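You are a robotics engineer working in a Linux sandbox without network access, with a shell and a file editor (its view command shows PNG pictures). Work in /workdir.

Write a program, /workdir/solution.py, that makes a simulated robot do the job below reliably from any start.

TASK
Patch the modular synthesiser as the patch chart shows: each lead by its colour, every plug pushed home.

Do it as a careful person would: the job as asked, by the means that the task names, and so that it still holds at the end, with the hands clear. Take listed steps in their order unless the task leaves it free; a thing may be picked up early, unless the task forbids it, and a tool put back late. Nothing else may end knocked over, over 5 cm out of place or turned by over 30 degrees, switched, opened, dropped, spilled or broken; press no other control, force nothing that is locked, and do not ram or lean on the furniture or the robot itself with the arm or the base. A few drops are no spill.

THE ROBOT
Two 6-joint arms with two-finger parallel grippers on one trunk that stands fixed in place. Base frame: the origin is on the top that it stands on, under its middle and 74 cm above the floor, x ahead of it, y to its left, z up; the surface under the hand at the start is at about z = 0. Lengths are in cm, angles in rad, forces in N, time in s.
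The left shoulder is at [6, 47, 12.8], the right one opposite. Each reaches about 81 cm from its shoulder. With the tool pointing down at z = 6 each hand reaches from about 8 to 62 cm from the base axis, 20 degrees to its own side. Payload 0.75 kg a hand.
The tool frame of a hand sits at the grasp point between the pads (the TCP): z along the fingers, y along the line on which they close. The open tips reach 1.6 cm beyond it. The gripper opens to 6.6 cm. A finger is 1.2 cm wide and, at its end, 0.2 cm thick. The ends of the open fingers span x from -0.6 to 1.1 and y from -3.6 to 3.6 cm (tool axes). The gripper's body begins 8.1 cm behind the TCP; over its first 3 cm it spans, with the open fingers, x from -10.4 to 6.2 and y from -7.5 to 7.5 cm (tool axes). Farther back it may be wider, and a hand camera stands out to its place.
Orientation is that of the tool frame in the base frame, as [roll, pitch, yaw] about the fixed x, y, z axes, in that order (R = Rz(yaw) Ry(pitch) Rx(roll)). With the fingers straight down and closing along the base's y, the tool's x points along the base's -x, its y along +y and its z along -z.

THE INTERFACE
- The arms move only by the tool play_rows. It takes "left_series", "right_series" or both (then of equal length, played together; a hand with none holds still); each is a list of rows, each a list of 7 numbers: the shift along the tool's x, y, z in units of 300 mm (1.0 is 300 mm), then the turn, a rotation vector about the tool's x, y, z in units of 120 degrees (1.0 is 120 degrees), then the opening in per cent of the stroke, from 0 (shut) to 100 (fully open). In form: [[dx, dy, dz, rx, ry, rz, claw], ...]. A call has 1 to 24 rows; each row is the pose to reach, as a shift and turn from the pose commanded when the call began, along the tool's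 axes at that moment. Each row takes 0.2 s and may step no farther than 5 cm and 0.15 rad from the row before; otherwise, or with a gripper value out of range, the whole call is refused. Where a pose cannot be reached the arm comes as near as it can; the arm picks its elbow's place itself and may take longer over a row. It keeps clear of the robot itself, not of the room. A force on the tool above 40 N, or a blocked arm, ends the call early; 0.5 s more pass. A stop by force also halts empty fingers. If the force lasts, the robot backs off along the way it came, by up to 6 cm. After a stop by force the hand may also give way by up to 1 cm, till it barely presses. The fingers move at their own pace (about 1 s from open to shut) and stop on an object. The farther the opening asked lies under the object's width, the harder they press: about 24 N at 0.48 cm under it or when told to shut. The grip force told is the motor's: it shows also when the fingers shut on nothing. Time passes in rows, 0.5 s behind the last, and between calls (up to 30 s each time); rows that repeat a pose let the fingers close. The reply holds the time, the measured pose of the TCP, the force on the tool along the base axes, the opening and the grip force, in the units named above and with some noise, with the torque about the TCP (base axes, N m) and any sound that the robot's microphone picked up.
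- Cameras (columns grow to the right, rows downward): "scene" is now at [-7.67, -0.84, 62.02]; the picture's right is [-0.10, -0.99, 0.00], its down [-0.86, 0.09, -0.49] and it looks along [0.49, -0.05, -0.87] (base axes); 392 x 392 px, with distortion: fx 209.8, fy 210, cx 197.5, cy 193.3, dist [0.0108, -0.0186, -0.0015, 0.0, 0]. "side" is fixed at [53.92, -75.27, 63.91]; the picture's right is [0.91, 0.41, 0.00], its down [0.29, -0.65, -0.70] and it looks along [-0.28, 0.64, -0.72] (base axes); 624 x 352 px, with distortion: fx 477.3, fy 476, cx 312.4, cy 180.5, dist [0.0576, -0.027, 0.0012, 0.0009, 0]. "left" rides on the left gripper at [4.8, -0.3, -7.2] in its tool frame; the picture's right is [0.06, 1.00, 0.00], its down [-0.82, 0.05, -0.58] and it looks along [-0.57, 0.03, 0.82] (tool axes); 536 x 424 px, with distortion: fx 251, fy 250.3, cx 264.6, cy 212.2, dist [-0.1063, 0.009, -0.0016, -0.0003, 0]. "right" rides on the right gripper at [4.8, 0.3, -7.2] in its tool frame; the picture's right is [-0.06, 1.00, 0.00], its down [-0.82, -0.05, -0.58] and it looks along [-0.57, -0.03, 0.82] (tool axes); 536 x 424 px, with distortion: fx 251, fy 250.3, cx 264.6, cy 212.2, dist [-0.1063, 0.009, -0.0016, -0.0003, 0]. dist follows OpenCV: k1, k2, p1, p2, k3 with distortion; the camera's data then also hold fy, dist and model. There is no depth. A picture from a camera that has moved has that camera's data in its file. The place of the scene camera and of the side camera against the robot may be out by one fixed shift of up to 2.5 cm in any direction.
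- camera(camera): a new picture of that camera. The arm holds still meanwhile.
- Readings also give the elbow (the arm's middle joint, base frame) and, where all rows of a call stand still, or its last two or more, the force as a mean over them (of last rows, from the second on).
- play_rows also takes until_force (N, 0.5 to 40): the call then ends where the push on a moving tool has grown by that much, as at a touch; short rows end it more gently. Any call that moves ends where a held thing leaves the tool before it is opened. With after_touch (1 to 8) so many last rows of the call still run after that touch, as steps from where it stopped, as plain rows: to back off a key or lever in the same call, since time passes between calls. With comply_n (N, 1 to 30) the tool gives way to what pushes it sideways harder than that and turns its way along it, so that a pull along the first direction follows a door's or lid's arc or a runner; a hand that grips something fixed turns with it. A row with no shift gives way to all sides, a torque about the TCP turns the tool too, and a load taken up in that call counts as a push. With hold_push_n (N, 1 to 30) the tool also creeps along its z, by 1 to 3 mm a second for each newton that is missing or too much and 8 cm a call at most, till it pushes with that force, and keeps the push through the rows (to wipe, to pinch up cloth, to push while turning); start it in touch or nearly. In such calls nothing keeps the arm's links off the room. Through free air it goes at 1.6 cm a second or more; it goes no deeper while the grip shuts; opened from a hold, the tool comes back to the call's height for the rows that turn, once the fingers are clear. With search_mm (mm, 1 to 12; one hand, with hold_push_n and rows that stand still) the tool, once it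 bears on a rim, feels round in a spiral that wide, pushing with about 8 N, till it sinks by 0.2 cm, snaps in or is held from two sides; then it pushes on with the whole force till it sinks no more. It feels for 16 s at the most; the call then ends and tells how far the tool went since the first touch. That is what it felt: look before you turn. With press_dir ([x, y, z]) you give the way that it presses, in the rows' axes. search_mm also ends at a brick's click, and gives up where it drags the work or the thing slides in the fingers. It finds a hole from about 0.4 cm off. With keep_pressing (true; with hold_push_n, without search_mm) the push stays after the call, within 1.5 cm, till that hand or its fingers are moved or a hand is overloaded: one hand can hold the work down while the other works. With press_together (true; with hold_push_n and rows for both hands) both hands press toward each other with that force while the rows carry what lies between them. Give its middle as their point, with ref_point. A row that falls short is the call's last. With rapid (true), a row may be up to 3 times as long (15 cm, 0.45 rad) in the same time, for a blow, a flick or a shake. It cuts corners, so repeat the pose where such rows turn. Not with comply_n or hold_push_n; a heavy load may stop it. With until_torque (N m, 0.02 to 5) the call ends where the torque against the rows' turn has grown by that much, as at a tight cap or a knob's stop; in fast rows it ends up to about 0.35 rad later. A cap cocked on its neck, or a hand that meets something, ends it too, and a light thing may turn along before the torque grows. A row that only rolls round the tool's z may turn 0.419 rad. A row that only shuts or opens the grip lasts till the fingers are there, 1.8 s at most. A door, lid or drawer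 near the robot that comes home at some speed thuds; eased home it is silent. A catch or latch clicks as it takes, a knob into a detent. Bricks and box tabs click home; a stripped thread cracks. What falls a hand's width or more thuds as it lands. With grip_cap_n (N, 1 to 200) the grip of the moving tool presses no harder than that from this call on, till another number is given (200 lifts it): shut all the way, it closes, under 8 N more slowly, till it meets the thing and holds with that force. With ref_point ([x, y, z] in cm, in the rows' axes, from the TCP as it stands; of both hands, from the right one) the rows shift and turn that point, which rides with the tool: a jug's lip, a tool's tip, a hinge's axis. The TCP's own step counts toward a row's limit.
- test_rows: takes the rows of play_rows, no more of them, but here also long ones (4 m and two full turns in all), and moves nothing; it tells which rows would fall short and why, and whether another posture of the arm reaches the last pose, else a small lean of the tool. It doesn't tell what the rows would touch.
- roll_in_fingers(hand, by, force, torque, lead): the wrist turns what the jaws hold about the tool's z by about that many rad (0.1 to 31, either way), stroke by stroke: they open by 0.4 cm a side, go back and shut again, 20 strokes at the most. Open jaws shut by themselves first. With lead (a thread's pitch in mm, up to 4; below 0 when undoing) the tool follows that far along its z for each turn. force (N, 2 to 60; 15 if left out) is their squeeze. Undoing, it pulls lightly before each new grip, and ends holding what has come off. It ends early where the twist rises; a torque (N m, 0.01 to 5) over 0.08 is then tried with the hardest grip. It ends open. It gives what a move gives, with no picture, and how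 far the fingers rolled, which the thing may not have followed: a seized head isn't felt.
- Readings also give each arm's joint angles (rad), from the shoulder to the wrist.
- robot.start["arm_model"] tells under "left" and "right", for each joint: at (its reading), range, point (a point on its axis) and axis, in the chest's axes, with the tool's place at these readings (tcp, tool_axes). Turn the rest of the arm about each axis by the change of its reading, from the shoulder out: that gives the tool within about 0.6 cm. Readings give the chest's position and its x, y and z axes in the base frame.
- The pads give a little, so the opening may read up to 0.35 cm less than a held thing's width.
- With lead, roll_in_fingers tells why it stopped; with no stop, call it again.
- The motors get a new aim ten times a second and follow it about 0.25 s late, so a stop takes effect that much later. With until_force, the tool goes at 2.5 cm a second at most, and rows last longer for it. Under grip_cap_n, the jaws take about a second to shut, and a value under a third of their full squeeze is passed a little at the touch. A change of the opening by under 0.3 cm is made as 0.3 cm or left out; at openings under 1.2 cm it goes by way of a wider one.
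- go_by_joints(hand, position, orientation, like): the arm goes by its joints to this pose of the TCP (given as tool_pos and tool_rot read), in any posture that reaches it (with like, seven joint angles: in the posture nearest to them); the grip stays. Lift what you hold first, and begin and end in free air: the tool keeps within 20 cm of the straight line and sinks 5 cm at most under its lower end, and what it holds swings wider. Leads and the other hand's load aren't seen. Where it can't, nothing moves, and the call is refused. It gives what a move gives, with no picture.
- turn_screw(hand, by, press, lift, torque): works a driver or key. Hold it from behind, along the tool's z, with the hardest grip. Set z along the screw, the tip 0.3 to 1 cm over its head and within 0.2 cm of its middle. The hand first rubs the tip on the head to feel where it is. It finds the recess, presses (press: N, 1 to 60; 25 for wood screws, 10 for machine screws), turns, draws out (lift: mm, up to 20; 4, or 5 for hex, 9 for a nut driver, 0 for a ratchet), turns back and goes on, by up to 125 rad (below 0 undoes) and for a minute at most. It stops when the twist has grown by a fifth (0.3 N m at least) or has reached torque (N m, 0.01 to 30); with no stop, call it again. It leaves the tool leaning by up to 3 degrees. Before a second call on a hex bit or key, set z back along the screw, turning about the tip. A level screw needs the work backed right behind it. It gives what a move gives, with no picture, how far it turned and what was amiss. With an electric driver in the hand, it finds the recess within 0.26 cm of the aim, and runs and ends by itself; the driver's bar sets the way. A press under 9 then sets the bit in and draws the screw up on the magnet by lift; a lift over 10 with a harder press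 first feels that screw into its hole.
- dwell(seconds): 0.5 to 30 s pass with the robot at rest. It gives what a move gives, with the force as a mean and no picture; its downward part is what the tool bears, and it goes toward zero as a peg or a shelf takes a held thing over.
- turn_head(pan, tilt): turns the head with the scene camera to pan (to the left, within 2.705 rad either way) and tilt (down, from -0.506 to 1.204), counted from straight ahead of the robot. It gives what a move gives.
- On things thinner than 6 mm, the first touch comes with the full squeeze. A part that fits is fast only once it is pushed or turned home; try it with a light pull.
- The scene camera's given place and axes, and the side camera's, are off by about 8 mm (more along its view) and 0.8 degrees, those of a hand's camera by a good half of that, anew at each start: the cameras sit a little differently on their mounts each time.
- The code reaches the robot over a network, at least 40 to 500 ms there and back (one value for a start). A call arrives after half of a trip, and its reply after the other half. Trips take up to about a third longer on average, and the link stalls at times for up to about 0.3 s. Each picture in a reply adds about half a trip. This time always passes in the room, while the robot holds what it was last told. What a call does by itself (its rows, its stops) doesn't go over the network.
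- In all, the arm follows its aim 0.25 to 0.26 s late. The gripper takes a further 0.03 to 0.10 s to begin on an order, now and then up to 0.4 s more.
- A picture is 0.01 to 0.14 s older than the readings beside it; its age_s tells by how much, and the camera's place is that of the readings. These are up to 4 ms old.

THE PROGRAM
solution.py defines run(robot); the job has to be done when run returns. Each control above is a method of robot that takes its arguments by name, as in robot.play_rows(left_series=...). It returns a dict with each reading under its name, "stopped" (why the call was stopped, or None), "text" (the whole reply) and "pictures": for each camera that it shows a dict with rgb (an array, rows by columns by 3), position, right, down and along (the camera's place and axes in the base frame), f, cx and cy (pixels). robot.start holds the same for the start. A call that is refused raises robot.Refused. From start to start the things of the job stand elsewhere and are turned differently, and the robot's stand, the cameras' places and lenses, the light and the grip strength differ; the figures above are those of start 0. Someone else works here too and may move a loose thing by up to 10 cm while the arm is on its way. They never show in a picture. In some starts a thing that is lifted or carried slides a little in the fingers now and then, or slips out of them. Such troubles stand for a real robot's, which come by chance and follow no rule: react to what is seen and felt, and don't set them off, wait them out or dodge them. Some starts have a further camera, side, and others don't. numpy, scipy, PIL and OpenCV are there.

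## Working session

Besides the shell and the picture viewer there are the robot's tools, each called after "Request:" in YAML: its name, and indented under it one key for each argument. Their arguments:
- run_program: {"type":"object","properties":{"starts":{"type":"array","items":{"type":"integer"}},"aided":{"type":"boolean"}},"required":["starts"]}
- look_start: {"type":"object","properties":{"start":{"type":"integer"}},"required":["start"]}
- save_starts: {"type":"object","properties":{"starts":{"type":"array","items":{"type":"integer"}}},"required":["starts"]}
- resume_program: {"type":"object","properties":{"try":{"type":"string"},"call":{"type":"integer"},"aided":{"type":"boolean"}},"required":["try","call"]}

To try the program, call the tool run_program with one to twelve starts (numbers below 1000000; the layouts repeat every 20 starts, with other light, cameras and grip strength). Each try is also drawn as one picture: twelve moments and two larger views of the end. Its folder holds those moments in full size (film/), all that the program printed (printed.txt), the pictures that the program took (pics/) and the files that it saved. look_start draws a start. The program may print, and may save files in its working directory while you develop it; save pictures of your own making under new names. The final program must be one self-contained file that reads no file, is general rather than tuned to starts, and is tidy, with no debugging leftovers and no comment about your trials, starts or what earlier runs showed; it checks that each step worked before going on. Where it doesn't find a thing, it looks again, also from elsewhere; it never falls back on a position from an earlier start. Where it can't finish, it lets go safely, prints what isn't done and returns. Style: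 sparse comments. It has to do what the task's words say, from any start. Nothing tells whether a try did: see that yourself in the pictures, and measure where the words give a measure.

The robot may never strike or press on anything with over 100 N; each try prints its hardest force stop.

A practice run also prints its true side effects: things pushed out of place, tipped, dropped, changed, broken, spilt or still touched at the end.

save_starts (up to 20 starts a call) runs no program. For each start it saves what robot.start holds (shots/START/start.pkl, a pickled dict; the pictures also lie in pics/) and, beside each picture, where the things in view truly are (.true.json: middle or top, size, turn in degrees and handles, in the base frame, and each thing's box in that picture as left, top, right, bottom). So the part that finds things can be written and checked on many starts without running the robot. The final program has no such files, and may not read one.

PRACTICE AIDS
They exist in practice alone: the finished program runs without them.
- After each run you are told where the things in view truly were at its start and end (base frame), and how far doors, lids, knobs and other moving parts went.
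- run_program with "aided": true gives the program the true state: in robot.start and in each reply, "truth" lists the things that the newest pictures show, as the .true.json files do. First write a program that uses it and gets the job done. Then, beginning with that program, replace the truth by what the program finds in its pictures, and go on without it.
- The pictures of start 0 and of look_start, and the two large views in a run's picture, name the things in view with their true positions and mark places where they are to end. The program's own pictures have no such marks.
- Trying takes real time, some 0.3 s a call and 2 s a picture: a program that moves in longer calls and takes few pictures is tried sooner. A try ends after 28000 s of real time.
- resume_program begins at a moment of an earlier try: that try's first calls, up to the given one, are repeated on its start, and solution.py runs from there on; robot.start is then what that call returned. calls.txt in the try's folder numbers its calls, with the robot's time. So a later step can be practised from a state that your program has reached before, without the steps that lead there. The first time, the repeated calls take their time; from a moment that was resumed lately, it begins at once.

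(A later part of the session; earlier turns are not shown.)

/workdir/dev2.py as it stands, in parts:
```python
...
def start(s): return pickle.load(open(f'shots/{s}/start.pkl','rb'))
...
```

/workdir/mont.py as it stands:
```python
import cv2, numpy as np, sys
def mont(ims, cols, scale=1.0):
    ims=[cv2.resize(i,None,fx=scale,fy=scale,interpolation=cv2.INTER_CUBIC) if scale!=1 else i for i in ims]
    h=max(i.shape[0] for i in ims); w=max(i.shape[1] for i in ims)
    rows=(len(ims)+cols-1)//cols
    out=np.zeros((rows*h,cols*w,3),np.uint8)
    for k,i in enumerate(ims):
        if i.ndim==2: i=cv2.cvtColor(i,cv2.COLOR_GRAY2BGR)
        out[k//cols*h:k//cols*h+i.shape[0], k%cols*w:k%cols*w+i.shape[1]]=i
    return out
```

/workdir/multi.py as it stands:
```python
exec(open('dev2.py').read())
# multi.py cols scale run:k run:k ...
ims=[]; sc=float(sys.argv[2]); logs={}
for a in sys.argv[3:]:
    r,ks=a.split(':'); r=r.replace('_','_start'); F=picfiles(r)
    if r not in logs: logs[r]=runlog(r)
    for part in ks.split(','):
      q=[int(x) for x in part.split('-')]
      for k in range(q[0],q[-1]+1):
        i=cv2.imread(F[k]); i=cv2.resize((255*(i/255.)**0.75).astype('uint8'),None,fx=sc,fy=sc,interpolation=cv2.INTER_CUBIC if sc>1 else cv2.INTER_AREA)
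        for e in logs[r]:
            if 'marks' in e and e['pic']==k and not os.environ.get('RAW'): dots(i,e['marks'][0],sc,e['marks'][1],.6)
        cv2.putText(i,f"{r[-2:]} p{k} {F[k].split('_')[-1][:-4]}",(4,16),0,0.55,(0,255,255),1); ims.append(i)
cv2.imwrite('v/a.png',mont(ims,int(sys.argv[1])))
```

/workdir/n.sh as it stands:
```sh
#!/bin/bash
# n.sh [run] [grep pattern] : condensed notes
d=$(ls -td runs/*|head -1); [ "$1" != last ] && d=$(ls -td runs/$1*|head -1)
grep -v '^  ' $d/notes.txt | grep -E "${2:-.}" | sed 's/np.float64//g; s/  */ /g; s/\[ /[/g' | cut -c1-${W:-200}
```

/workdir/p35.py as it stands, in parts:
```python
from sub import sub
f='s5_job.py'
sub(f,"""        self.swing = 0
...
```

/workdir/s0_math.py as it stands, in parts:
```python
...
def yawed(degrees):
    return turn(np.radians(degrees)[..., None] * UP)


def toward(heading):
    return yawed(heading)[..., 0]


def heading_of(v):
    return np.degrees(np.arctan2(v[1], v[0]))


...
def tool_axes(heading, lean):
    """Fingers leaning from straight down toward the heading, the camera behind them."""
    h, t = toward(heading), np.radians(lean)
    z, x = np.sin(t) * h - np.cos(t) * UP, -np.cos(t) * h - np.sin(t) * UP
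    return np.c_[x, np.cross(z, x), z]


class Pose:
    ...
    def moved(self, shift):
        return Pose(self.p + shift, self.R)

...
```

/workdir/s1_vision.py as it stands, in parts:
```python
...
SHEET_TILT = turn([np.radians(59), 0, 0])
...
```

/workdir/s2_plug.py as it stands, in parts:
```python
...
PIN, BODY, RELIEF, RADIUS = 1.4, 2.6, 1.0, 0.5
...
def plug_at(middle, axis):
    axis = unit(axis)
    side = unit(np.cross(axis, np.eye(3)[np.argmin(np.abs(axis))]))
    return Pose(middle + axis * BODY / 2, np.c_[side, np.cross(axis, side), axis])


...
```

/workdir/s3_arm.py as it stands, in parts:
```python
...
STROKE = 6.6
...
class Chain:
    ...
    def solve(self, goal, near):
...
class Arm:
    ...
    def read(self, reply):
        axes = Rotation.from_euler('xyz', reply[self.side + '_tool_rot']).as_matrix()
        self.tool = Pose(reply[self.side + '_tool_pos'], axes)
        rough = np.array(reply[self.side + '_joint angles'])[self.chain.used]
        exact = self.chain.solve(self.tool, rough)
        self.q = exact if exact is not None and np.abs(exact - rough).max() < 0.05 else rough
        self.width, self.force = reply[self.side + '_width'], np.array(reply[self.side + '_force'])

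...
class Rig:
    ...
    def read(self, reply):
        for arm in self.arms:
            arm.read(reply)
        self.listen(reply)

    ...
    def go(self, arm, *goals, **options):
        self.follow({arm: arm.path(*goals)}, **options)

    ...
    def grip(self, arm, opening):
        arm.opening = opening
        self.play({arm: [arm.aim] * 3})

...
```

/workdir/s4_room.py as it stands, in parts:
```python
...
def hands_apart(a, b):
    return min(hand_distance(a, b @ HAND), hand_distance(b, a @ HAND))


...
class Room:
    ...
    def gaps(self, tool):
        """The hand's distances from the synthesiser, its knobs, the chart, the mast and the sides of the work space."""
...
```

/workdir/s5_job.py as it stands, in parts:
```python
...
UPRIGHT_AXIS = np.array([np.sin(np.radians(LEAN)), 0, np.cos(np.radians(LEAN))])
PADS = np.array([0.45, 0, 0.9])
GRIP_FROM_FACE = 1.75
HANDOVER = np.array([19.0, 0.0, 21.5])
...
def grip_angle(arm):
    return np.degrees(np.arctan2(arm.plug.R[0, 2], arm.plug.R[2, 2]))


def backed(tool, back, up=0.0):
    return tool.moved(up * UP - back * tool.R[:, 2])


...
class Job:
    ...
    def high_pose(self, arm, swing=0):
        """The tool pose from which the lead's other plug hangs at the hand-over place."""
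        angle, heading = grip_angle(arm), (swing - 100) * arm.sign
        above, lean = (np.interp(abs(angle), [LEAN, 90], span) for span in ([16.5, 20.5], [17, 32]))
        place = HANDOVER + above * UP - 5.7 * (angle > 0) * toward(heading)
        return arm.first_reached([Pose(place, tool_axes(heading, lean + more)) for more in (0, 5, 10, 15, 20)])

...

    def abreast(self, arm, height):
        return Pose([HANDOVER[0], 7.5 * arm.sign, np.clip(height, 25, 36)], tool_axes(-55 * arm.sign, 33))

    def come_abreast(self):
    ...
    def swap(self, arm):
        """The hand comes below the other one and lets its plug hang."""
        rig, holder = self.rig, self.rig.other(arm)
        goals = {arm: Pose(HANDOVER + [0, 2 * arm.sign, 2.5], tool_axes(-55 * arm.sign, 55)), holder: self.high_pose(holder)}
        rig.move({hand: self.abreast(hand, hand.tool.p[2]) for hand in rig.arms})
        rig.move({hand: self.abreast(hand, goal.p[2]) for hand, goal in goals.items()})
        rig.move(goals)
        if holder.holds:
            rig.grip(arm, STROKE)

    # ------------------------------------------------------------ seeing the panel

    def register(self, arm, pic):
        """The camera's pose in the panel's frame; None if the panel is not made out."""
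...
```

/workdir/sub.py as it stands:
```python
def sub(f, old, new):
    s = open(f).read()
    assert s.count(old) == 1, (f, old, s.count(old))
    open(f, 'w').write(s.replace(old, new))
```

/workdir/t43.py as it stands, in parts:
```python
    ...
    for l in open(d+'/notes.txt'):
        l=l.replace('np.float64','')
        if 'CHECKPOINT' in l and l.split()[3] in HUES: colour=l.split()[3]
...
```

```bash
cd /workdir && for d in runs/035_*; do echo "$d $(grep -v '^  ' $d/notes.txt | grep -E 'FAULT lose|SETBACK|axes|taken' | grep -A3 'injected loss' | grep -E 'axes|taken|SETBACK [^i]' | sed 's/np.float64//g; s/  */ /g; s/\[[0-9]* p[0-9]*\]//' | cut -c1-46 | tr '\n' '|')"; done; grep -h 'TIP' runs/035_*/notes.txt | sed 's/.*TIP//' | tr '\n' ' '
```

```text
runs/035_start221  axes 160.01 46.72 [ 0.77 -0. 0.64]| SETBACK the right hand cannot reach [23.2 6.4| axes -19.16 42.73 [ 0.77 -0. 0.64]|
runs/035_start223  axes 66.73 80.54 [0.71 0.35 0.61]| taken 0.79 [1.58 0. 2.38] 49.02| axes -39.79 52.55 [ 0.74 -0.26 0.62]| axes -66.73 80.54 [0.77 0.13 0.62]| taken 0.82 [1.43 0. 2.35] 56.88| axes -39.79 52.55 [ 0.78 -0.25 0.58]|
runs/035_start224  SETBACK no plug hangs where it can be taken| axes 58.27 80.54 [ 0.74 -0. 0.67]| taken 0.85 [1.76 0. 2.16] 48.24| axes -50.35 81.14 [0.74 0.08 0.67]| taken 0.83 [1.94 0. 2.15] 47.85| axes 57.67 58.06 [0.69 0.43 0.58]|
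runs/035_start226  axes 66.73 80.54 [0.73 0.15 0.67]| taken 0.81 [1.49 0. 2.01] 47.26| axes -39.79 52.55 [ 0.7 -0.39 0.6 ]| axes -63.91 78.49 [ 0.75 -0.04 0.66]| taken 0.81 [ 1.86 -0. 2.19] 49.25| axes 39.79 52.55 [0.68 0.44 0.59]|
runs/035_start227  axes -64.78 63.63 [ 0.76 -0.03 0.65]| taken 0.82 [1.92 0. 2.32] 49.79| axes -42.67 58.06 [ 0.73 -0.31 0.61]| axes 66.73 80.54 [0.75 0.15 0.64]| taken 0.82 [1.66 0. 2.3 ] 49.23|
runs/035_start230  axes 44.43 70.59 [ 0.75 -0.07 0.66]| taken 0.8 [ 1.81 -0. 2.35] 48.87| axes -60.22 63.63 [ 0.7 -0.39 0.59]| axes 51.73 80.54 [0.74 0.25 0.63]| taken 0.84 [1.56 0. 2.35] 49.81|
runs/035_start232  axes 50.72 77.71 [0.75 0.18 0.63]| taken 0.79 [1.94 0. 2.08] 49.86| axes -39.79 52.55 [ 0.74 -0.28 0.61]| axes -66.73 80.54 [ 0.72 -0.13 0.68]| taken 0.82 [1.54 0. 2.28] 46.6| axes 55.21 52.55 [ 0.77 -0.11 0.63]|
runs/035_start233  axes 66.73 80.54 [0.72 0.32 0.62]| taken 0.83 [1.46 0. 2.01] 49.06| axes -45.22 63.63 [ 0.77 -0.15 0.62]| axes -64.69 74.88 [ 0.74 -0.21 0.64]| taken 0.83 [1.54 0. 2.63] 49.07| axes -60.22 63.63 [ 0.73 -0.3 0.62]|
runs/035_start234  axes 49.69 74.88 [ 0.75 -0.04 0.66]| taken 0.78 [ 1.22 -0. 2.29] 48.48| axes -41.28 55.3 [ 0.71 -0.33 0.62]| axes -64.69 74.88 [ 0.72 -0.33 0.61]| taken 0.78 [1.32 0. 2.33] 49.56| axes -42.67 58.06 [ 0.72 -0.31 0.62]|
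runs/035_start235  axes 50.72 77.71 [0.73 0.23 0.64]| taken 0.78 [1.79 0. 2.01] 48.73| SETBACK the plug is not home| axes 83.8 65.39 [0.75 0.1 0.65]| taken 0.81 [1.84 0. 2.35] 49.29| axes 45.22 63.63 [0.75 0.26 0.61]|
runs/035_start236  axes -62.46 69.24 [0.76 0. 0.65]| taken 0.84 [1.35 0. 2.4 ] 48.94| SETBACK the plug sits badly in the fingers| axes 49.69 74.88 [ 0.75 -0.06 0.66]| taken 0.81 [1.6 0. 2.29] 48.89|
runs/035_start237  axes 51.73 80.54 [0.74 0.05 0.67]| taken 0.81 [1.46 0. 2.31] 47.88| axes -39.79 52.55 [ 0.67 -0.46 0.59]| axes -66.73 80.54 [ 0.69 -0.46 0.56]| taken 0.84 [ 1.44 -0. 2.84] 50.91| axes -43.98 60.84 [ 0.74 -0.3 0.6 ]|
 [-12.75   0.01  -0.45]  [-8.17  0.   -0.04]  [-7.37  0.4   0.06]  [-7.83  0.16 -0.02]  [-2.66  0.35 -0.5 ]  [-2.63  0.19 -0.77]  [-12.73  -4.06  -0.46]  [ 7.45  0.43 -0.57]  [ 2.24 -4.03 -0.  ]  [ 2.54 -4.04 -0.41]  [-2.24 -3.34  0.02]  [ 7.63 -4.12 -0.49]  [-12.73   0.08  -0.52]  [-12.4   -4.34  -0.04]  [-12.75  -3.8   -0.04]  [ 2.54 -0.03 -0.98]  [-7.56 -4.12 -0.46]  [ 2.58 -3.89 -0.05]  [ 7.04 -4.01 -0.08]  [ 7.65 -4.3   0.03]  [-12.7    0.05  -0.49]  [-7.86  0.42 -0.04]  [-2.76  0.3   0.02]  [-12.49  -4.31  -0.06]  [-12.74  -4.1   -0.49]  [-7.89 -3.75 -0.07]  [-7.7  -4.12 -0.82]  [ 7.5   0.33 -0.03]  [ 7.68  0.04 -0.7 ]  [-2.53 -4.07 -0.49]  [-12.5    0.46   0.12]  [-7.59  0.08 -0.77]  [-2.48  0.04 -0.48]  [-12.75  -4.1   -0.42]  [-7.6  -3.52  0.05]  [ 7.62  0.11 -0.38]  [ 7.57  0.07 -1.24]  [ 7.67  0.05 -0.45]  [-8.16  0.01  0.21]  [ 3.15 -3.58  0.02]  [ 2.47 -4.19 -1.01]  [-2.54 -4.04 -0.8 ]  [ 7.68 -4.2  -0.49]  [-12.72   0.42  -0.04]  [-12.73   0.06  -0.46]  [-2.47 -0.01 -0.42]  [-12.12  -3.89  -0.08]  [-7.64 -3.81  0.01]  [-7.63 -4.09 -0.97]  [ 7.67  0.06 -0.34]  [ 2.6  -4.08 -0.76]  [-2.53 -4.06 -0.43]  [-2.54 -4.11 -0.43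]  [ 7.5  -3.9  -0.01]  [-8.   -3.81 -0.12]  [ 7.67  0.06 -0.52]  [ 2.56 -4.03 -0.94]  [ 7.03 -3.95 -0.02]  [-12.73   0.14  -0.47]  [ 7.6   0.16 -0.44]  [ 2.45 -4.21 -0.15]  [ 2.51 -4.13 -0.46]  [-2.26 -3.79 -0.06]  [-2.52 -4.09 -0.95]  [-2.6   0.29 -0.03]  [-2.5   0.09 -0.8 ]  [-7.39 -3.48 -0.53]  [ 7.66  0.11 -0.42]  [-2.58 -4.06 -0.5 ]  [ 7.68 -4.11 -0.35]  [-12.81  -0.03  -0.76]  [-12.72   0.14  -0.78]  [-7.64  0.14 -0.9 ]  [-2.51  0.32 -0.03]  [-2.47  0.03 -0.42]  [-12.7   -4.04  -0.41]  [-7.6  -4.06 -0.48]  [ 3.23 -3.71  0.25]  [ 7.67 -3.53  0.02]  [-12.75   0.02  -0.5 ]  [-7.52  0.1  -0.17]  [-7.61  0.06 -0.65]  [-2.52  0.06 -0.92]  [ 2.37  0.26 -0.04]  [ 2.53  0.15 -0.49]  [ 2.53 -4.45 -0.04]  [ 2.45 -4.07 -0.54]  [-2.55 -4.1  -0.44]  [ 7.62 -4.08 -0.42]  [-7.78  0.34 -0.03]  [ 2.53  0.11 -0.82]  [ 2.48  0.11 -0.91]  [ 7.67  0.1  -0.47]  [ 2.55 -4.1  -0.45] 
```

```bash
cd /workdir && W=150 ./n.sh 035_start221 'lying|closer|pinch ' | awk -F'[][ ]' '$2>=512 && $2<=710' | head -50; python3 - <<'E'
exec(open('/workdir/dev2.py').read())
note=lambda *a:None
S=start(0)
class FR: start=S
job=Job(FR); room=job.room; rig=job.rig
room.synth=Pose([30,0,5],yawed(np.array(-90.))); room.chart=Pose([55,0,0],yawed(np.array(-90.))@SHEET_TILT)
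arm,holder=rig.left,rig.right
print(arm.chain.low,arm.chain.high)
holder.plug=plug_at(PADS + (GRIP_FROM_FACE - BODY / 2) * UPRIGHT_AXIS, UPRIGHT_AXIS)
for h in (20,45,70,90):
  for l in (0,-15,-30):
    R=tool_axes(h,l); out=[]
    for p,other in (([19,7.5,36],job.abreast(holder,25)),([19,7.5,30],job.abreast(holder,30)),([19,7.5,25],job.abreast(holder,36)),(HANDOVER+[0,2,2.5],job.high_pose(holder))):
        t=Pose(p,R); q=arm.chain.solve(t,arm.q)
        out.append((q is not None and q[3:].round(1).tolist(),round(hands_apart(t,other),1),round(room.gaps(t).min(),1)))
    print(h,l,out)
E
```

```text
[516 p179] lying [6.83 14.87 0.16] [-0.98 -0.2 0.01] [[(0.6)], [(0.86)]]
[516 p179] lying [17.26 4.53 1.45] [-0.89 -0.45 0.01] [[(0.68)], [(0.8)]]
[516 p179] lying [56.67 -2.41 0.37] [0.07 -1. 0.06] [[(0.5802150402736915)], [(0.5820058945919866)]]
[516 p179] lying [10.84 6.61 0.17] [0.21 -0.98 -0. ] [[(0.36)], [(0.42)]]
[516 p179] pinch left 1 0
[518 p180] closer [6.98 14.9 1.5 ] [-0.94 -0.35 0.02] 0.78
[520 p181] closer [7.46 15.01 1.42] [-0.93 -0.36 0.04] 0.7
[582 p206] lying [11.07 -1.25 0.49] [-0.7 0.71 0.01] [[(0.58)], [(0.62)]]
[582 p206] lying [55.03 -0.98 0.18] [-0.02 1. 0.08] [[(0.8285714426819161)], [(0.8000000000000002)]]
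[582 p206] pinch left 1 -10
[584 p207] closer [11.62 -0.4 1.72] [-0.7 0.71 -0.01] 0.6
[586 p208] closer [11.83 -0.13 2.47] [-0.67 0.74 -0.04] 0.62
[670 p244] lying [17.7 2.29 0.89] [0.94 -0.34 0. ] [[(0.74)], [(0.52)]]
[670 p244] lying [3.27 3.78 0.22] [-0.99 -0.1 0. ] [[(0.6190476383752029)], [(0.31093116448495334)]]
[670 p244] lying [56.25 -0.69 0.27] [0.02 1. 0.05] [[(0.5801591725749589)], [(0.54)]]
[670 p244] pinch left -1 0
[672 p245] closer [18.63 3.63 0.87] [0.93 -0.36 0. ] 0.7
[674 p246] closer [18.72 2.59 0.77] [0.94 -0.34 0. ] 0.1
[674 p246] lying [19.96 2.9 0.74] [0.96 0.27 -0.02] [[(0.6508465002830711)], [(0.3893438061502883)]]
[674 p246] lying [12.76 2.86 0.48] [-0.92 0.4 -0.01] [[(0.1603005608763389)], [(0.3999999940395356)]]
[674 p246] lying [18.31 2.46 0.39] [-1. -0.09 -0.01] [[(0.06110181428691613)], [(0.4060955913526014)]]
[680 p248] lying [14.06 21.18 0.88] [-0.98 -0.19 -0.05] [[(0.56)], [(0.7)]]
[680 p248] lying [24.41 9.66 1.62] [0.79 -0.62 -0.02] [[(0.96)], [(0.64)]]
[680 p248] lying [58.73 -1.98 0.22] [0.02 1. 0.02] [[(0.6449540967382383)], [(0.3669018628881313)]]
[680 p248] lying [14.2 21. 1.29] [-0.98 -0.2 -0.05] [[(0.62)], [(0.72)]]
[680 p248] pinch left 1 0
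[682 p249] closer [13.99 21.29 0.5 ] [-0.98 -0.2 -0.05] 0.0
[682 p249] lying [9.2 26.93 1.8 ] [-0.78 -0.63 -0. ] [[(0.5)], [(0.7)]]
[682 p249] lying [23.84 23.55 0.61] [0.97 -0.22 0. ] [[(0.98)], [(0.52)]]
[688 p251] lying [0.49 19.26 0.86] [0.69 -0.72 0.02] [[(0.94)], [(0.56)]]
[688 p251] lying [0.67 19.26 0.5 ] [0.69 -0.72 0. ] [[(0.94)], [(0.58)]]
[688 p251] lying [0.52 19.26 0.79] [0.67 -0.74 0.06] [[(0.94)], [(0.66)]]
[688 p251] lying [76.5 -18.58 1.14] [-1. 0.06 -0.08] [[(0.44)], [(0.5)]]
[688 p251] pinch left -1 0
[690 p252] closer [1.73 19.19 0.82] [0.72 -0.69 0.02] 0.92
[692 p253] closer [2.09 18.45 1.18] [0.83 -0.55 0.01] 0.34
[692 p253] lying [4.19 30.57 -0.01] [-0.55 -0.83 0.01] [[(0.4000000000000001)], [(0.2809481917071197)]]
[692 p253] lying [0.7 23.68 0.08] [-0.48 -0.88 -0.01] [[(0.2)], [(0.08)]]
[692 p253] lying [1.37 18.67 0.51] [-0.71 0.7 0. ] [[(0.22)], [(0.28037864082247704)]]
[692 p253] lying [1.55 18.6 0.31] [-0.65 0.76 0. ] [[(0.3401301142617066)], [(0.36048592025557635)]]
[692 p253] lying [2.37 26.98 0.04] [0.49 0.87 -0.01] [[(0.22)], [(0.04)]]
[700 p256] lying [9.89 27.64 0.34] [-0.73 -0.68 -0.03] [[(0.48)], [(0.68)]]
[700 p256] lying [24.21 22.08 0.72] [0.93 -0.37 0.01] [[(0.94)], [(0.68)]]
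[700 p256] lying [60.06 -4.2 0.71] [-0.16 0.98 0.06] [[(0.62)], [(0.52)]]
[700 p256] pinch left -1 0
[702 p257] closer [25.18 23.87 0.94] [0.94 -0.35 0.02] 0.98
[704 p258] closer [25.66 24.23 0.88] [0.94 -0.35 0.03] 0.98
[-2.984 -0.2    0.25  -2.984  0.2   -2.984] [2.984 1.152 3.037 2.984 2.129 2.984]
20 0 [(False, np.float64(4.1), np.float64(17.3)), ([0.0, 1.9, 1.6], np.float64(5.2), np.float64(16.3)), ([0.0, 1.7, 1.6], np.float64(5.1), np.float64(15.5)), ([0.0, 1.8, 1.6], np.float64(2.2), np.float64(13.8))]
20 -15 [(False, np.float64(5.2), np.float64(19.7)), ([0.3, 1.9, 1.6], np.float64(5.6), np.float64(18.6)), ([0.3, 1.7, 1.5], np.float64(6.4), np.float64(17.8)), ([0.3, 1.8, 1.6], np.float64(2.8), np.float64(16.2))]
20 -30 [([0.6, 2.1, 1.7], np.float64(6.4), np.float64(20.3)), ([0.5, 1.9, 1.5], np.float64(7.2), np.float64(19.3)), ([0.5, 1.7, 1.4], np.float64(7.9), np.float64(18.4)), ([0.5, 1.7, 1.5], np.float64(3.6), np.float64(16.7))]
45 0 [(False, np.float64(5.7), np.float64(17.1)), ([0.0, 1.9, 2.0], np.float64(5.8), np.float64(16.1)), ([0.0, 1.7, 2.0], np.float64(7.0), np.float64(15.3)), ([0.0, 1.8, 2.1], np.float64(1.4), np.float64(13.5))]
45 -15 [([0.3, 2.0, 2.0], np.float64(7.4), np.float64(19.2)), ([0.2, 1.7, 2.0], np.float64(7.3), np.float64(18.1)), ([0.2, 1.6, 1.9], np.float64(8.8), np.float64(17.3)), ([0.2, 1.6, 2.0], np.float64(3.5), np.float64(15.1))]
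45 -30 [([0.5, 1.8, 2.0], np.float64(8.6), np.float64(19.7)), ([0.5, 1.6, 1.9], np.float64(9.0), np.float64(18.8)), ([0.5, 1.5, 1.8], np.float64(10.5), np.float64(17.9)), ([0.5, 1.4, 1.8], np.float64(5.0), np.float64(16.4))]
70 0 [(False, np.float64(6.1), np.float64(15.7)), ([0.0, 1.9, 2.5], np.float64(5.5), np.float64(14.8)), ([0.0, 1.7, 2.5], np.float64(6.6), np.float64(13.9)), ([0.0, 1.8, 2.5], np.float64(1.5), np.float64(12.1))]
70 -15 [([0.2, 1.9, 2.5], np.float64(8.6), np.float64(17.0)), ([0.2, 1.6, 2.4], np.float64(7.2), np.float64(16.1)), ([0.2, 1.4, 2.4], np.float64(8.7), np.float64(15.3)), ([0.2, 1.5, 2.4], np.float64(3.2), np.float64(13.0))]
70 -30 [([0.4, 1.6, 2.4], np.float64(9.2), np.float64(18.3)), ([0.4, 1.4, 2.3], np.float64(9.4), np.float64(17.5)), ([0.4, 1.2, 2.2], np.float64(11.1), np.float64(16.7)), ([0.4, 1.2, 2.3], np.float64(5.3), np.float64(14.1))]
90 0 [(False, np.float64(6.4), np.float64(15.3)), ([0.0, 1.9, 2.8], np.float64(5.7), np.float64(14.3)), ([0.0, 1.7, 2.8], np.float64(6.9), np.float64(13.4)), ([0.0, 1.8, 2.9], np.float64(2.2), np.float64(12.5))]
90 -15 [([0.1, 1.8, 2.8], np.float64(8.9), np.float64(15.9)), ([0.1, 1.6, 2.8], np.float64(7.7), np.float64(15.0)), ([0.1, 1.4, 2.8], np.float64(9.1), np.float64(14.1)), ([0.1, 1.4, 2.8], np.float64(3.5), np.float64(12.7))]
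90 -30 [([0.2, 1.4, 2.7], np.float64(9.6), np.float64(16.6)), ([0.2, 1.2, 2.7], np.float64(9.9), np.float64(15.7)), ([0.2, 1.1, 2.7], np.float64(11.5), np.float64(14.9)), ([0.2, 1.0, 2.7], np.float64(5.8), np.float64(12.9))]
```

```bash
cd /workdir && python3 multi.py 4 0.6 035_221:240-255
```

```text
(no output)
```

View /workdir/v/a.png

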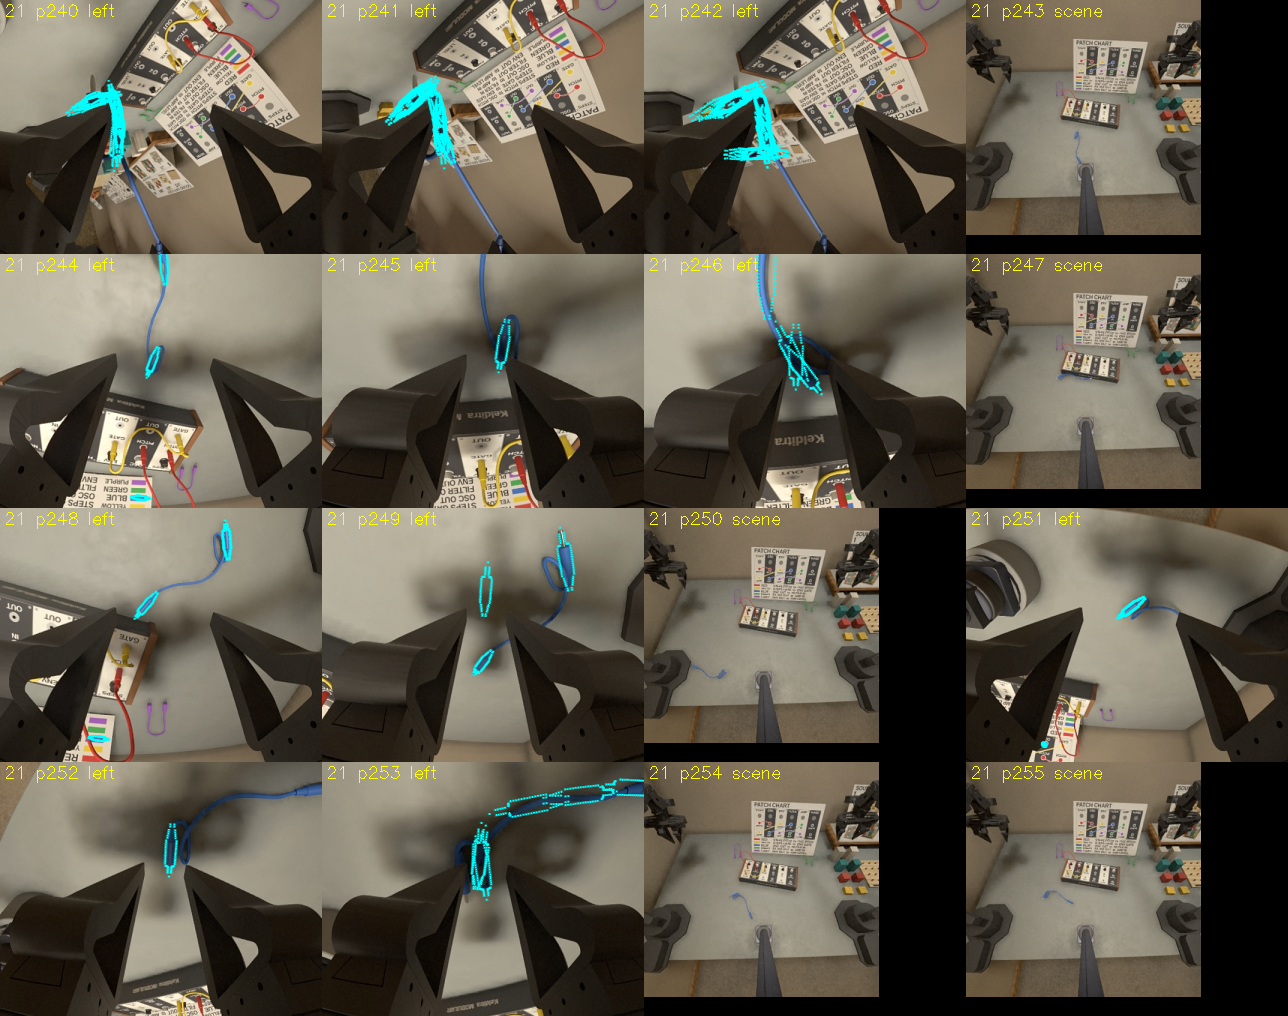

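```bash
cd /workdir && cat > p36.py <<'E'
from sub import sub
f='s5_job.py'
sub(f,'''    def abreast(self, arm, height):
        return Pose([HANDOVER[0], 7.5 * arm.sign, np.clip(height, 25, 36)], tool_axes(-55 * arm.sign, 33))
''','''    def offering(self, arm, lean):
        """Tool axes that turn the held plug's tail up and toward the other hand, so that the cable takes no kink."""
        return tool_axes(-55 * arm.sign, lean) if grip_angle(arm) > 0 else tool_axes(45 * arm.sign, -30)

    def abreast(self, arm, height):
        return Pose([HANDOVER[0], 7.5 * arm.sign, np.clip(height, 25, 36)], self.offering(arm, 33))
''')
sub(f,"goals = {arm: Pose(HANDOVER + [0, 2 * arm.sign, 2.5], tool_axes(-55 * arm.sign, 55)), holder: self.high_pose(holder)}","goals = {arm: Pose(HANDOVER + [0, 2 * arm.sign, 2.5], self.offering(arm, 55)), holder: self.high_pose(holder)}")
sub(f,"""            rig.grip(arm, STROKE)

""","""            rig.grip(arm, STROKE)
            out = backed(arm.tool, 2.5)
            rig.go(arm, out, out.moved(-5 * toward(heading_of(out.R[:, 2]))), speed=3)

""")
E
python3 p36.py; W=170 ./n.sh 035_start223 . | grep -B12 -A3 'SETBACK the panel' | cut -c1-150;  for s in 223 226 227 230 233 235 236; do echo == $s; W=110 ./n.sh 035_start$s 'FAULT|push|stir|TIP|proud|SETBACK|snap' | grep -B5 -A1 'not home' | cut -c1-100; done
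```

```text
[817 p254] TIP [7.04 -4.01 -0.08]
[819 p255] panel right 182 0.64 [31.93 -2.94 4.61]
[820 p256] panel left 91 0.73 [31.78 -2.06 4.48]
[820 p256] plug [(0.7027696265334321), (0.1142857142857143)] in hand [2.04 -0.01 1.79] [0.8 0.01 0.61] face [7.11 -3.96 3.49] axis [0.01 0.02] [([29.0
[820 p256] plug [(0.360529707364516), (0.1142857142857143)] in hand [1.64 -0.05 2.86] [0.72 0.03 0.7 ] face [6.78 -2.9 3.18] axis [-0.04 0.13] [([29.0
[820 p256] plug [(0.7501399795798457), (0.17142857142857143)] in hand [2.04 0. 1.75] [0.87 0.02 0.5 ] face [7.11 -3.99 3.51] axis [0.05 -0.1 ] [([29.0
[820 p256] plug [(0.35414258253390773), (0.37142857142857144)] in hand [0.65 -0.1 2.9 ] [0.5 -0.01 0.86] face [6.6 -2.32 3.95] axis [-0.1 0.39] [([29.
[824 p256] lowered [-0.05 0.12 0.14]
[825 p257] panel right 160 0.38 [31.91 -2.19 5.3 ]
[825 p257] panel right 166 0.39 [31.91 -2.19 5.3 ]
[825 p257] panel right 90 0.21 [31.04 -2.22 5.3 ]
[825 p257] panel right 154 0.37 [31.92 -2.19 5.28]
[825 p257] SETBACK the panel is not made out
[825 p257] CHECKPOINT purple t 1180.1
[825 p257] watch [-12.01 -5.93 11.74] -24.73 55.0
[827 p257] CHECKPOINT over (4, 1) t 1186.8
== 223
[425 p132] stir [0.12 -0.03 -1.43] [8.9 5.3 25. ] 0.66
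[426 p132] push [0.12 -0.03 -1.43] [10.5 8.8 28.6] 0.66
[429 p134] TIP [2.54 -0.03 -0.98]
[432 p135] proud blue (3, 0) 0.48 [0.96]
[433 p136] proud blue (3, 0) 0.5 [0.96 0.9 ]
[433 p136] SETBACK the plug is not home
[439 p138] proud blue (3, 0) 0.58 [0.96 0.96]
== 226
[546 p167] push [0.12 -0.07 -1.78] [-2.7 -15.5 26.3] 0.85
[547 p167] stir [0.12 -0.07 -1.78] [-4.2 -14.2 29.7] 0.85
[550 p169] TIP [7.57 0.07 -1.24]
[553 p170] proud green (4, 0) 0.25 [0.88]
[554 p171] proud green (4, 0) 0.24 [0.88 0.92]
[554 p171] SETBACK the plug is not home
[560 p173] proud green (4, 0) 0.26 [0.94 0.9 ]
== 227
[595 p179] push [-0.04 -0.05 -0.9 ] [1.2 -4.9 27.6] 0.82
[596 p179] stir [-0.05 -0.05 -0.91] [0.8 -3.8 30.6] 0.82
[599 p181] TIP [2.47 -4.19 -1.01]
[602 p182] proud green (3, 1) 0.46 [0.92]
[603 p183] proud green (3, 1) 0.47 [0.92 0.84]
[603 p183] SETBACK the plug is not home
[609 p185] proud green (3, 1) 0.57 [0.88 0.86]
== 230
[482 p146] push [0.17 0.06 -1.4 ] [14.2 -5.8 26.1] 0.61
[483 p146] stir [0.16 0.05 -1.42] [15.8 -6. 27.8] 0.61
[486 p148] TIP [-7.63 -4.09 -0.97]
[489 p149] proud blue (1, 1) 0.35 [0.81]
[490 p150] proud blue (1, 1) 0.5 [1. 1.05]
[490 p150] SETBACK the plug is not home
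[496 p152] proud blue (1, 1) 0.5 [0.96 0.96]
== 233
[820 p254] stir [-0.12 0.04 -1.28] [6.2 -9.9 27.5] 0.83
[821 p254] push [-0.11 0.03 -1.29] [2.9 -3.6 30.4] 0.83
[824 p256] TIP [-2.52 -4.09 -0.95]
[827 p257] proud purple (2, 1) 0.52 [0.9]
[828 p258] proud purple (2, 1) 0.5 [0.88 0.9 ]
[828 p258] SETBACK the plug is not home
[834 p260] proud purple (2, 1) 0.5 [0.9 0.9]
== 235
[189 p57] stir [-0.06 0.03 -0.89] [2.6 2. 20.3] 0.65
[190 p57] push [-0.06 0.02 -0.89] [1.9 7.7 27.6] 0.65
[193 p59] TIP [-7.64 0.14 -0.9 ]
[196 p60] proud red (1, 0) 0.57 [0.82]
[197 p61] proud red (1, 0) 0.53 [0.84 0.96]
[197 p61] SETBACK the plug is not home
[204 p63] proud red (1, 0) 0.59 [0.44 0.98]
== 236
[246 p77] stir [0.06 0.03 -1.03] [-4.1 -10.1 24. ] 0.81
[247 p77] push [0.06 0.06 -1.07] [-3. -1.9 29.4] 0.84
[250 p79] TIP [-2.52 0.06 -0.92]
[253 p80] proud yellow (2, 0) 0.45 [0.76]
[254 p81] proud yellow (2, 0) 0.47 [0.7 0.88]
[254 p81] SETBACK the plug is not home
[260 p83] proud yellow (2, 0) 0.55 [0.84 0.43]
```

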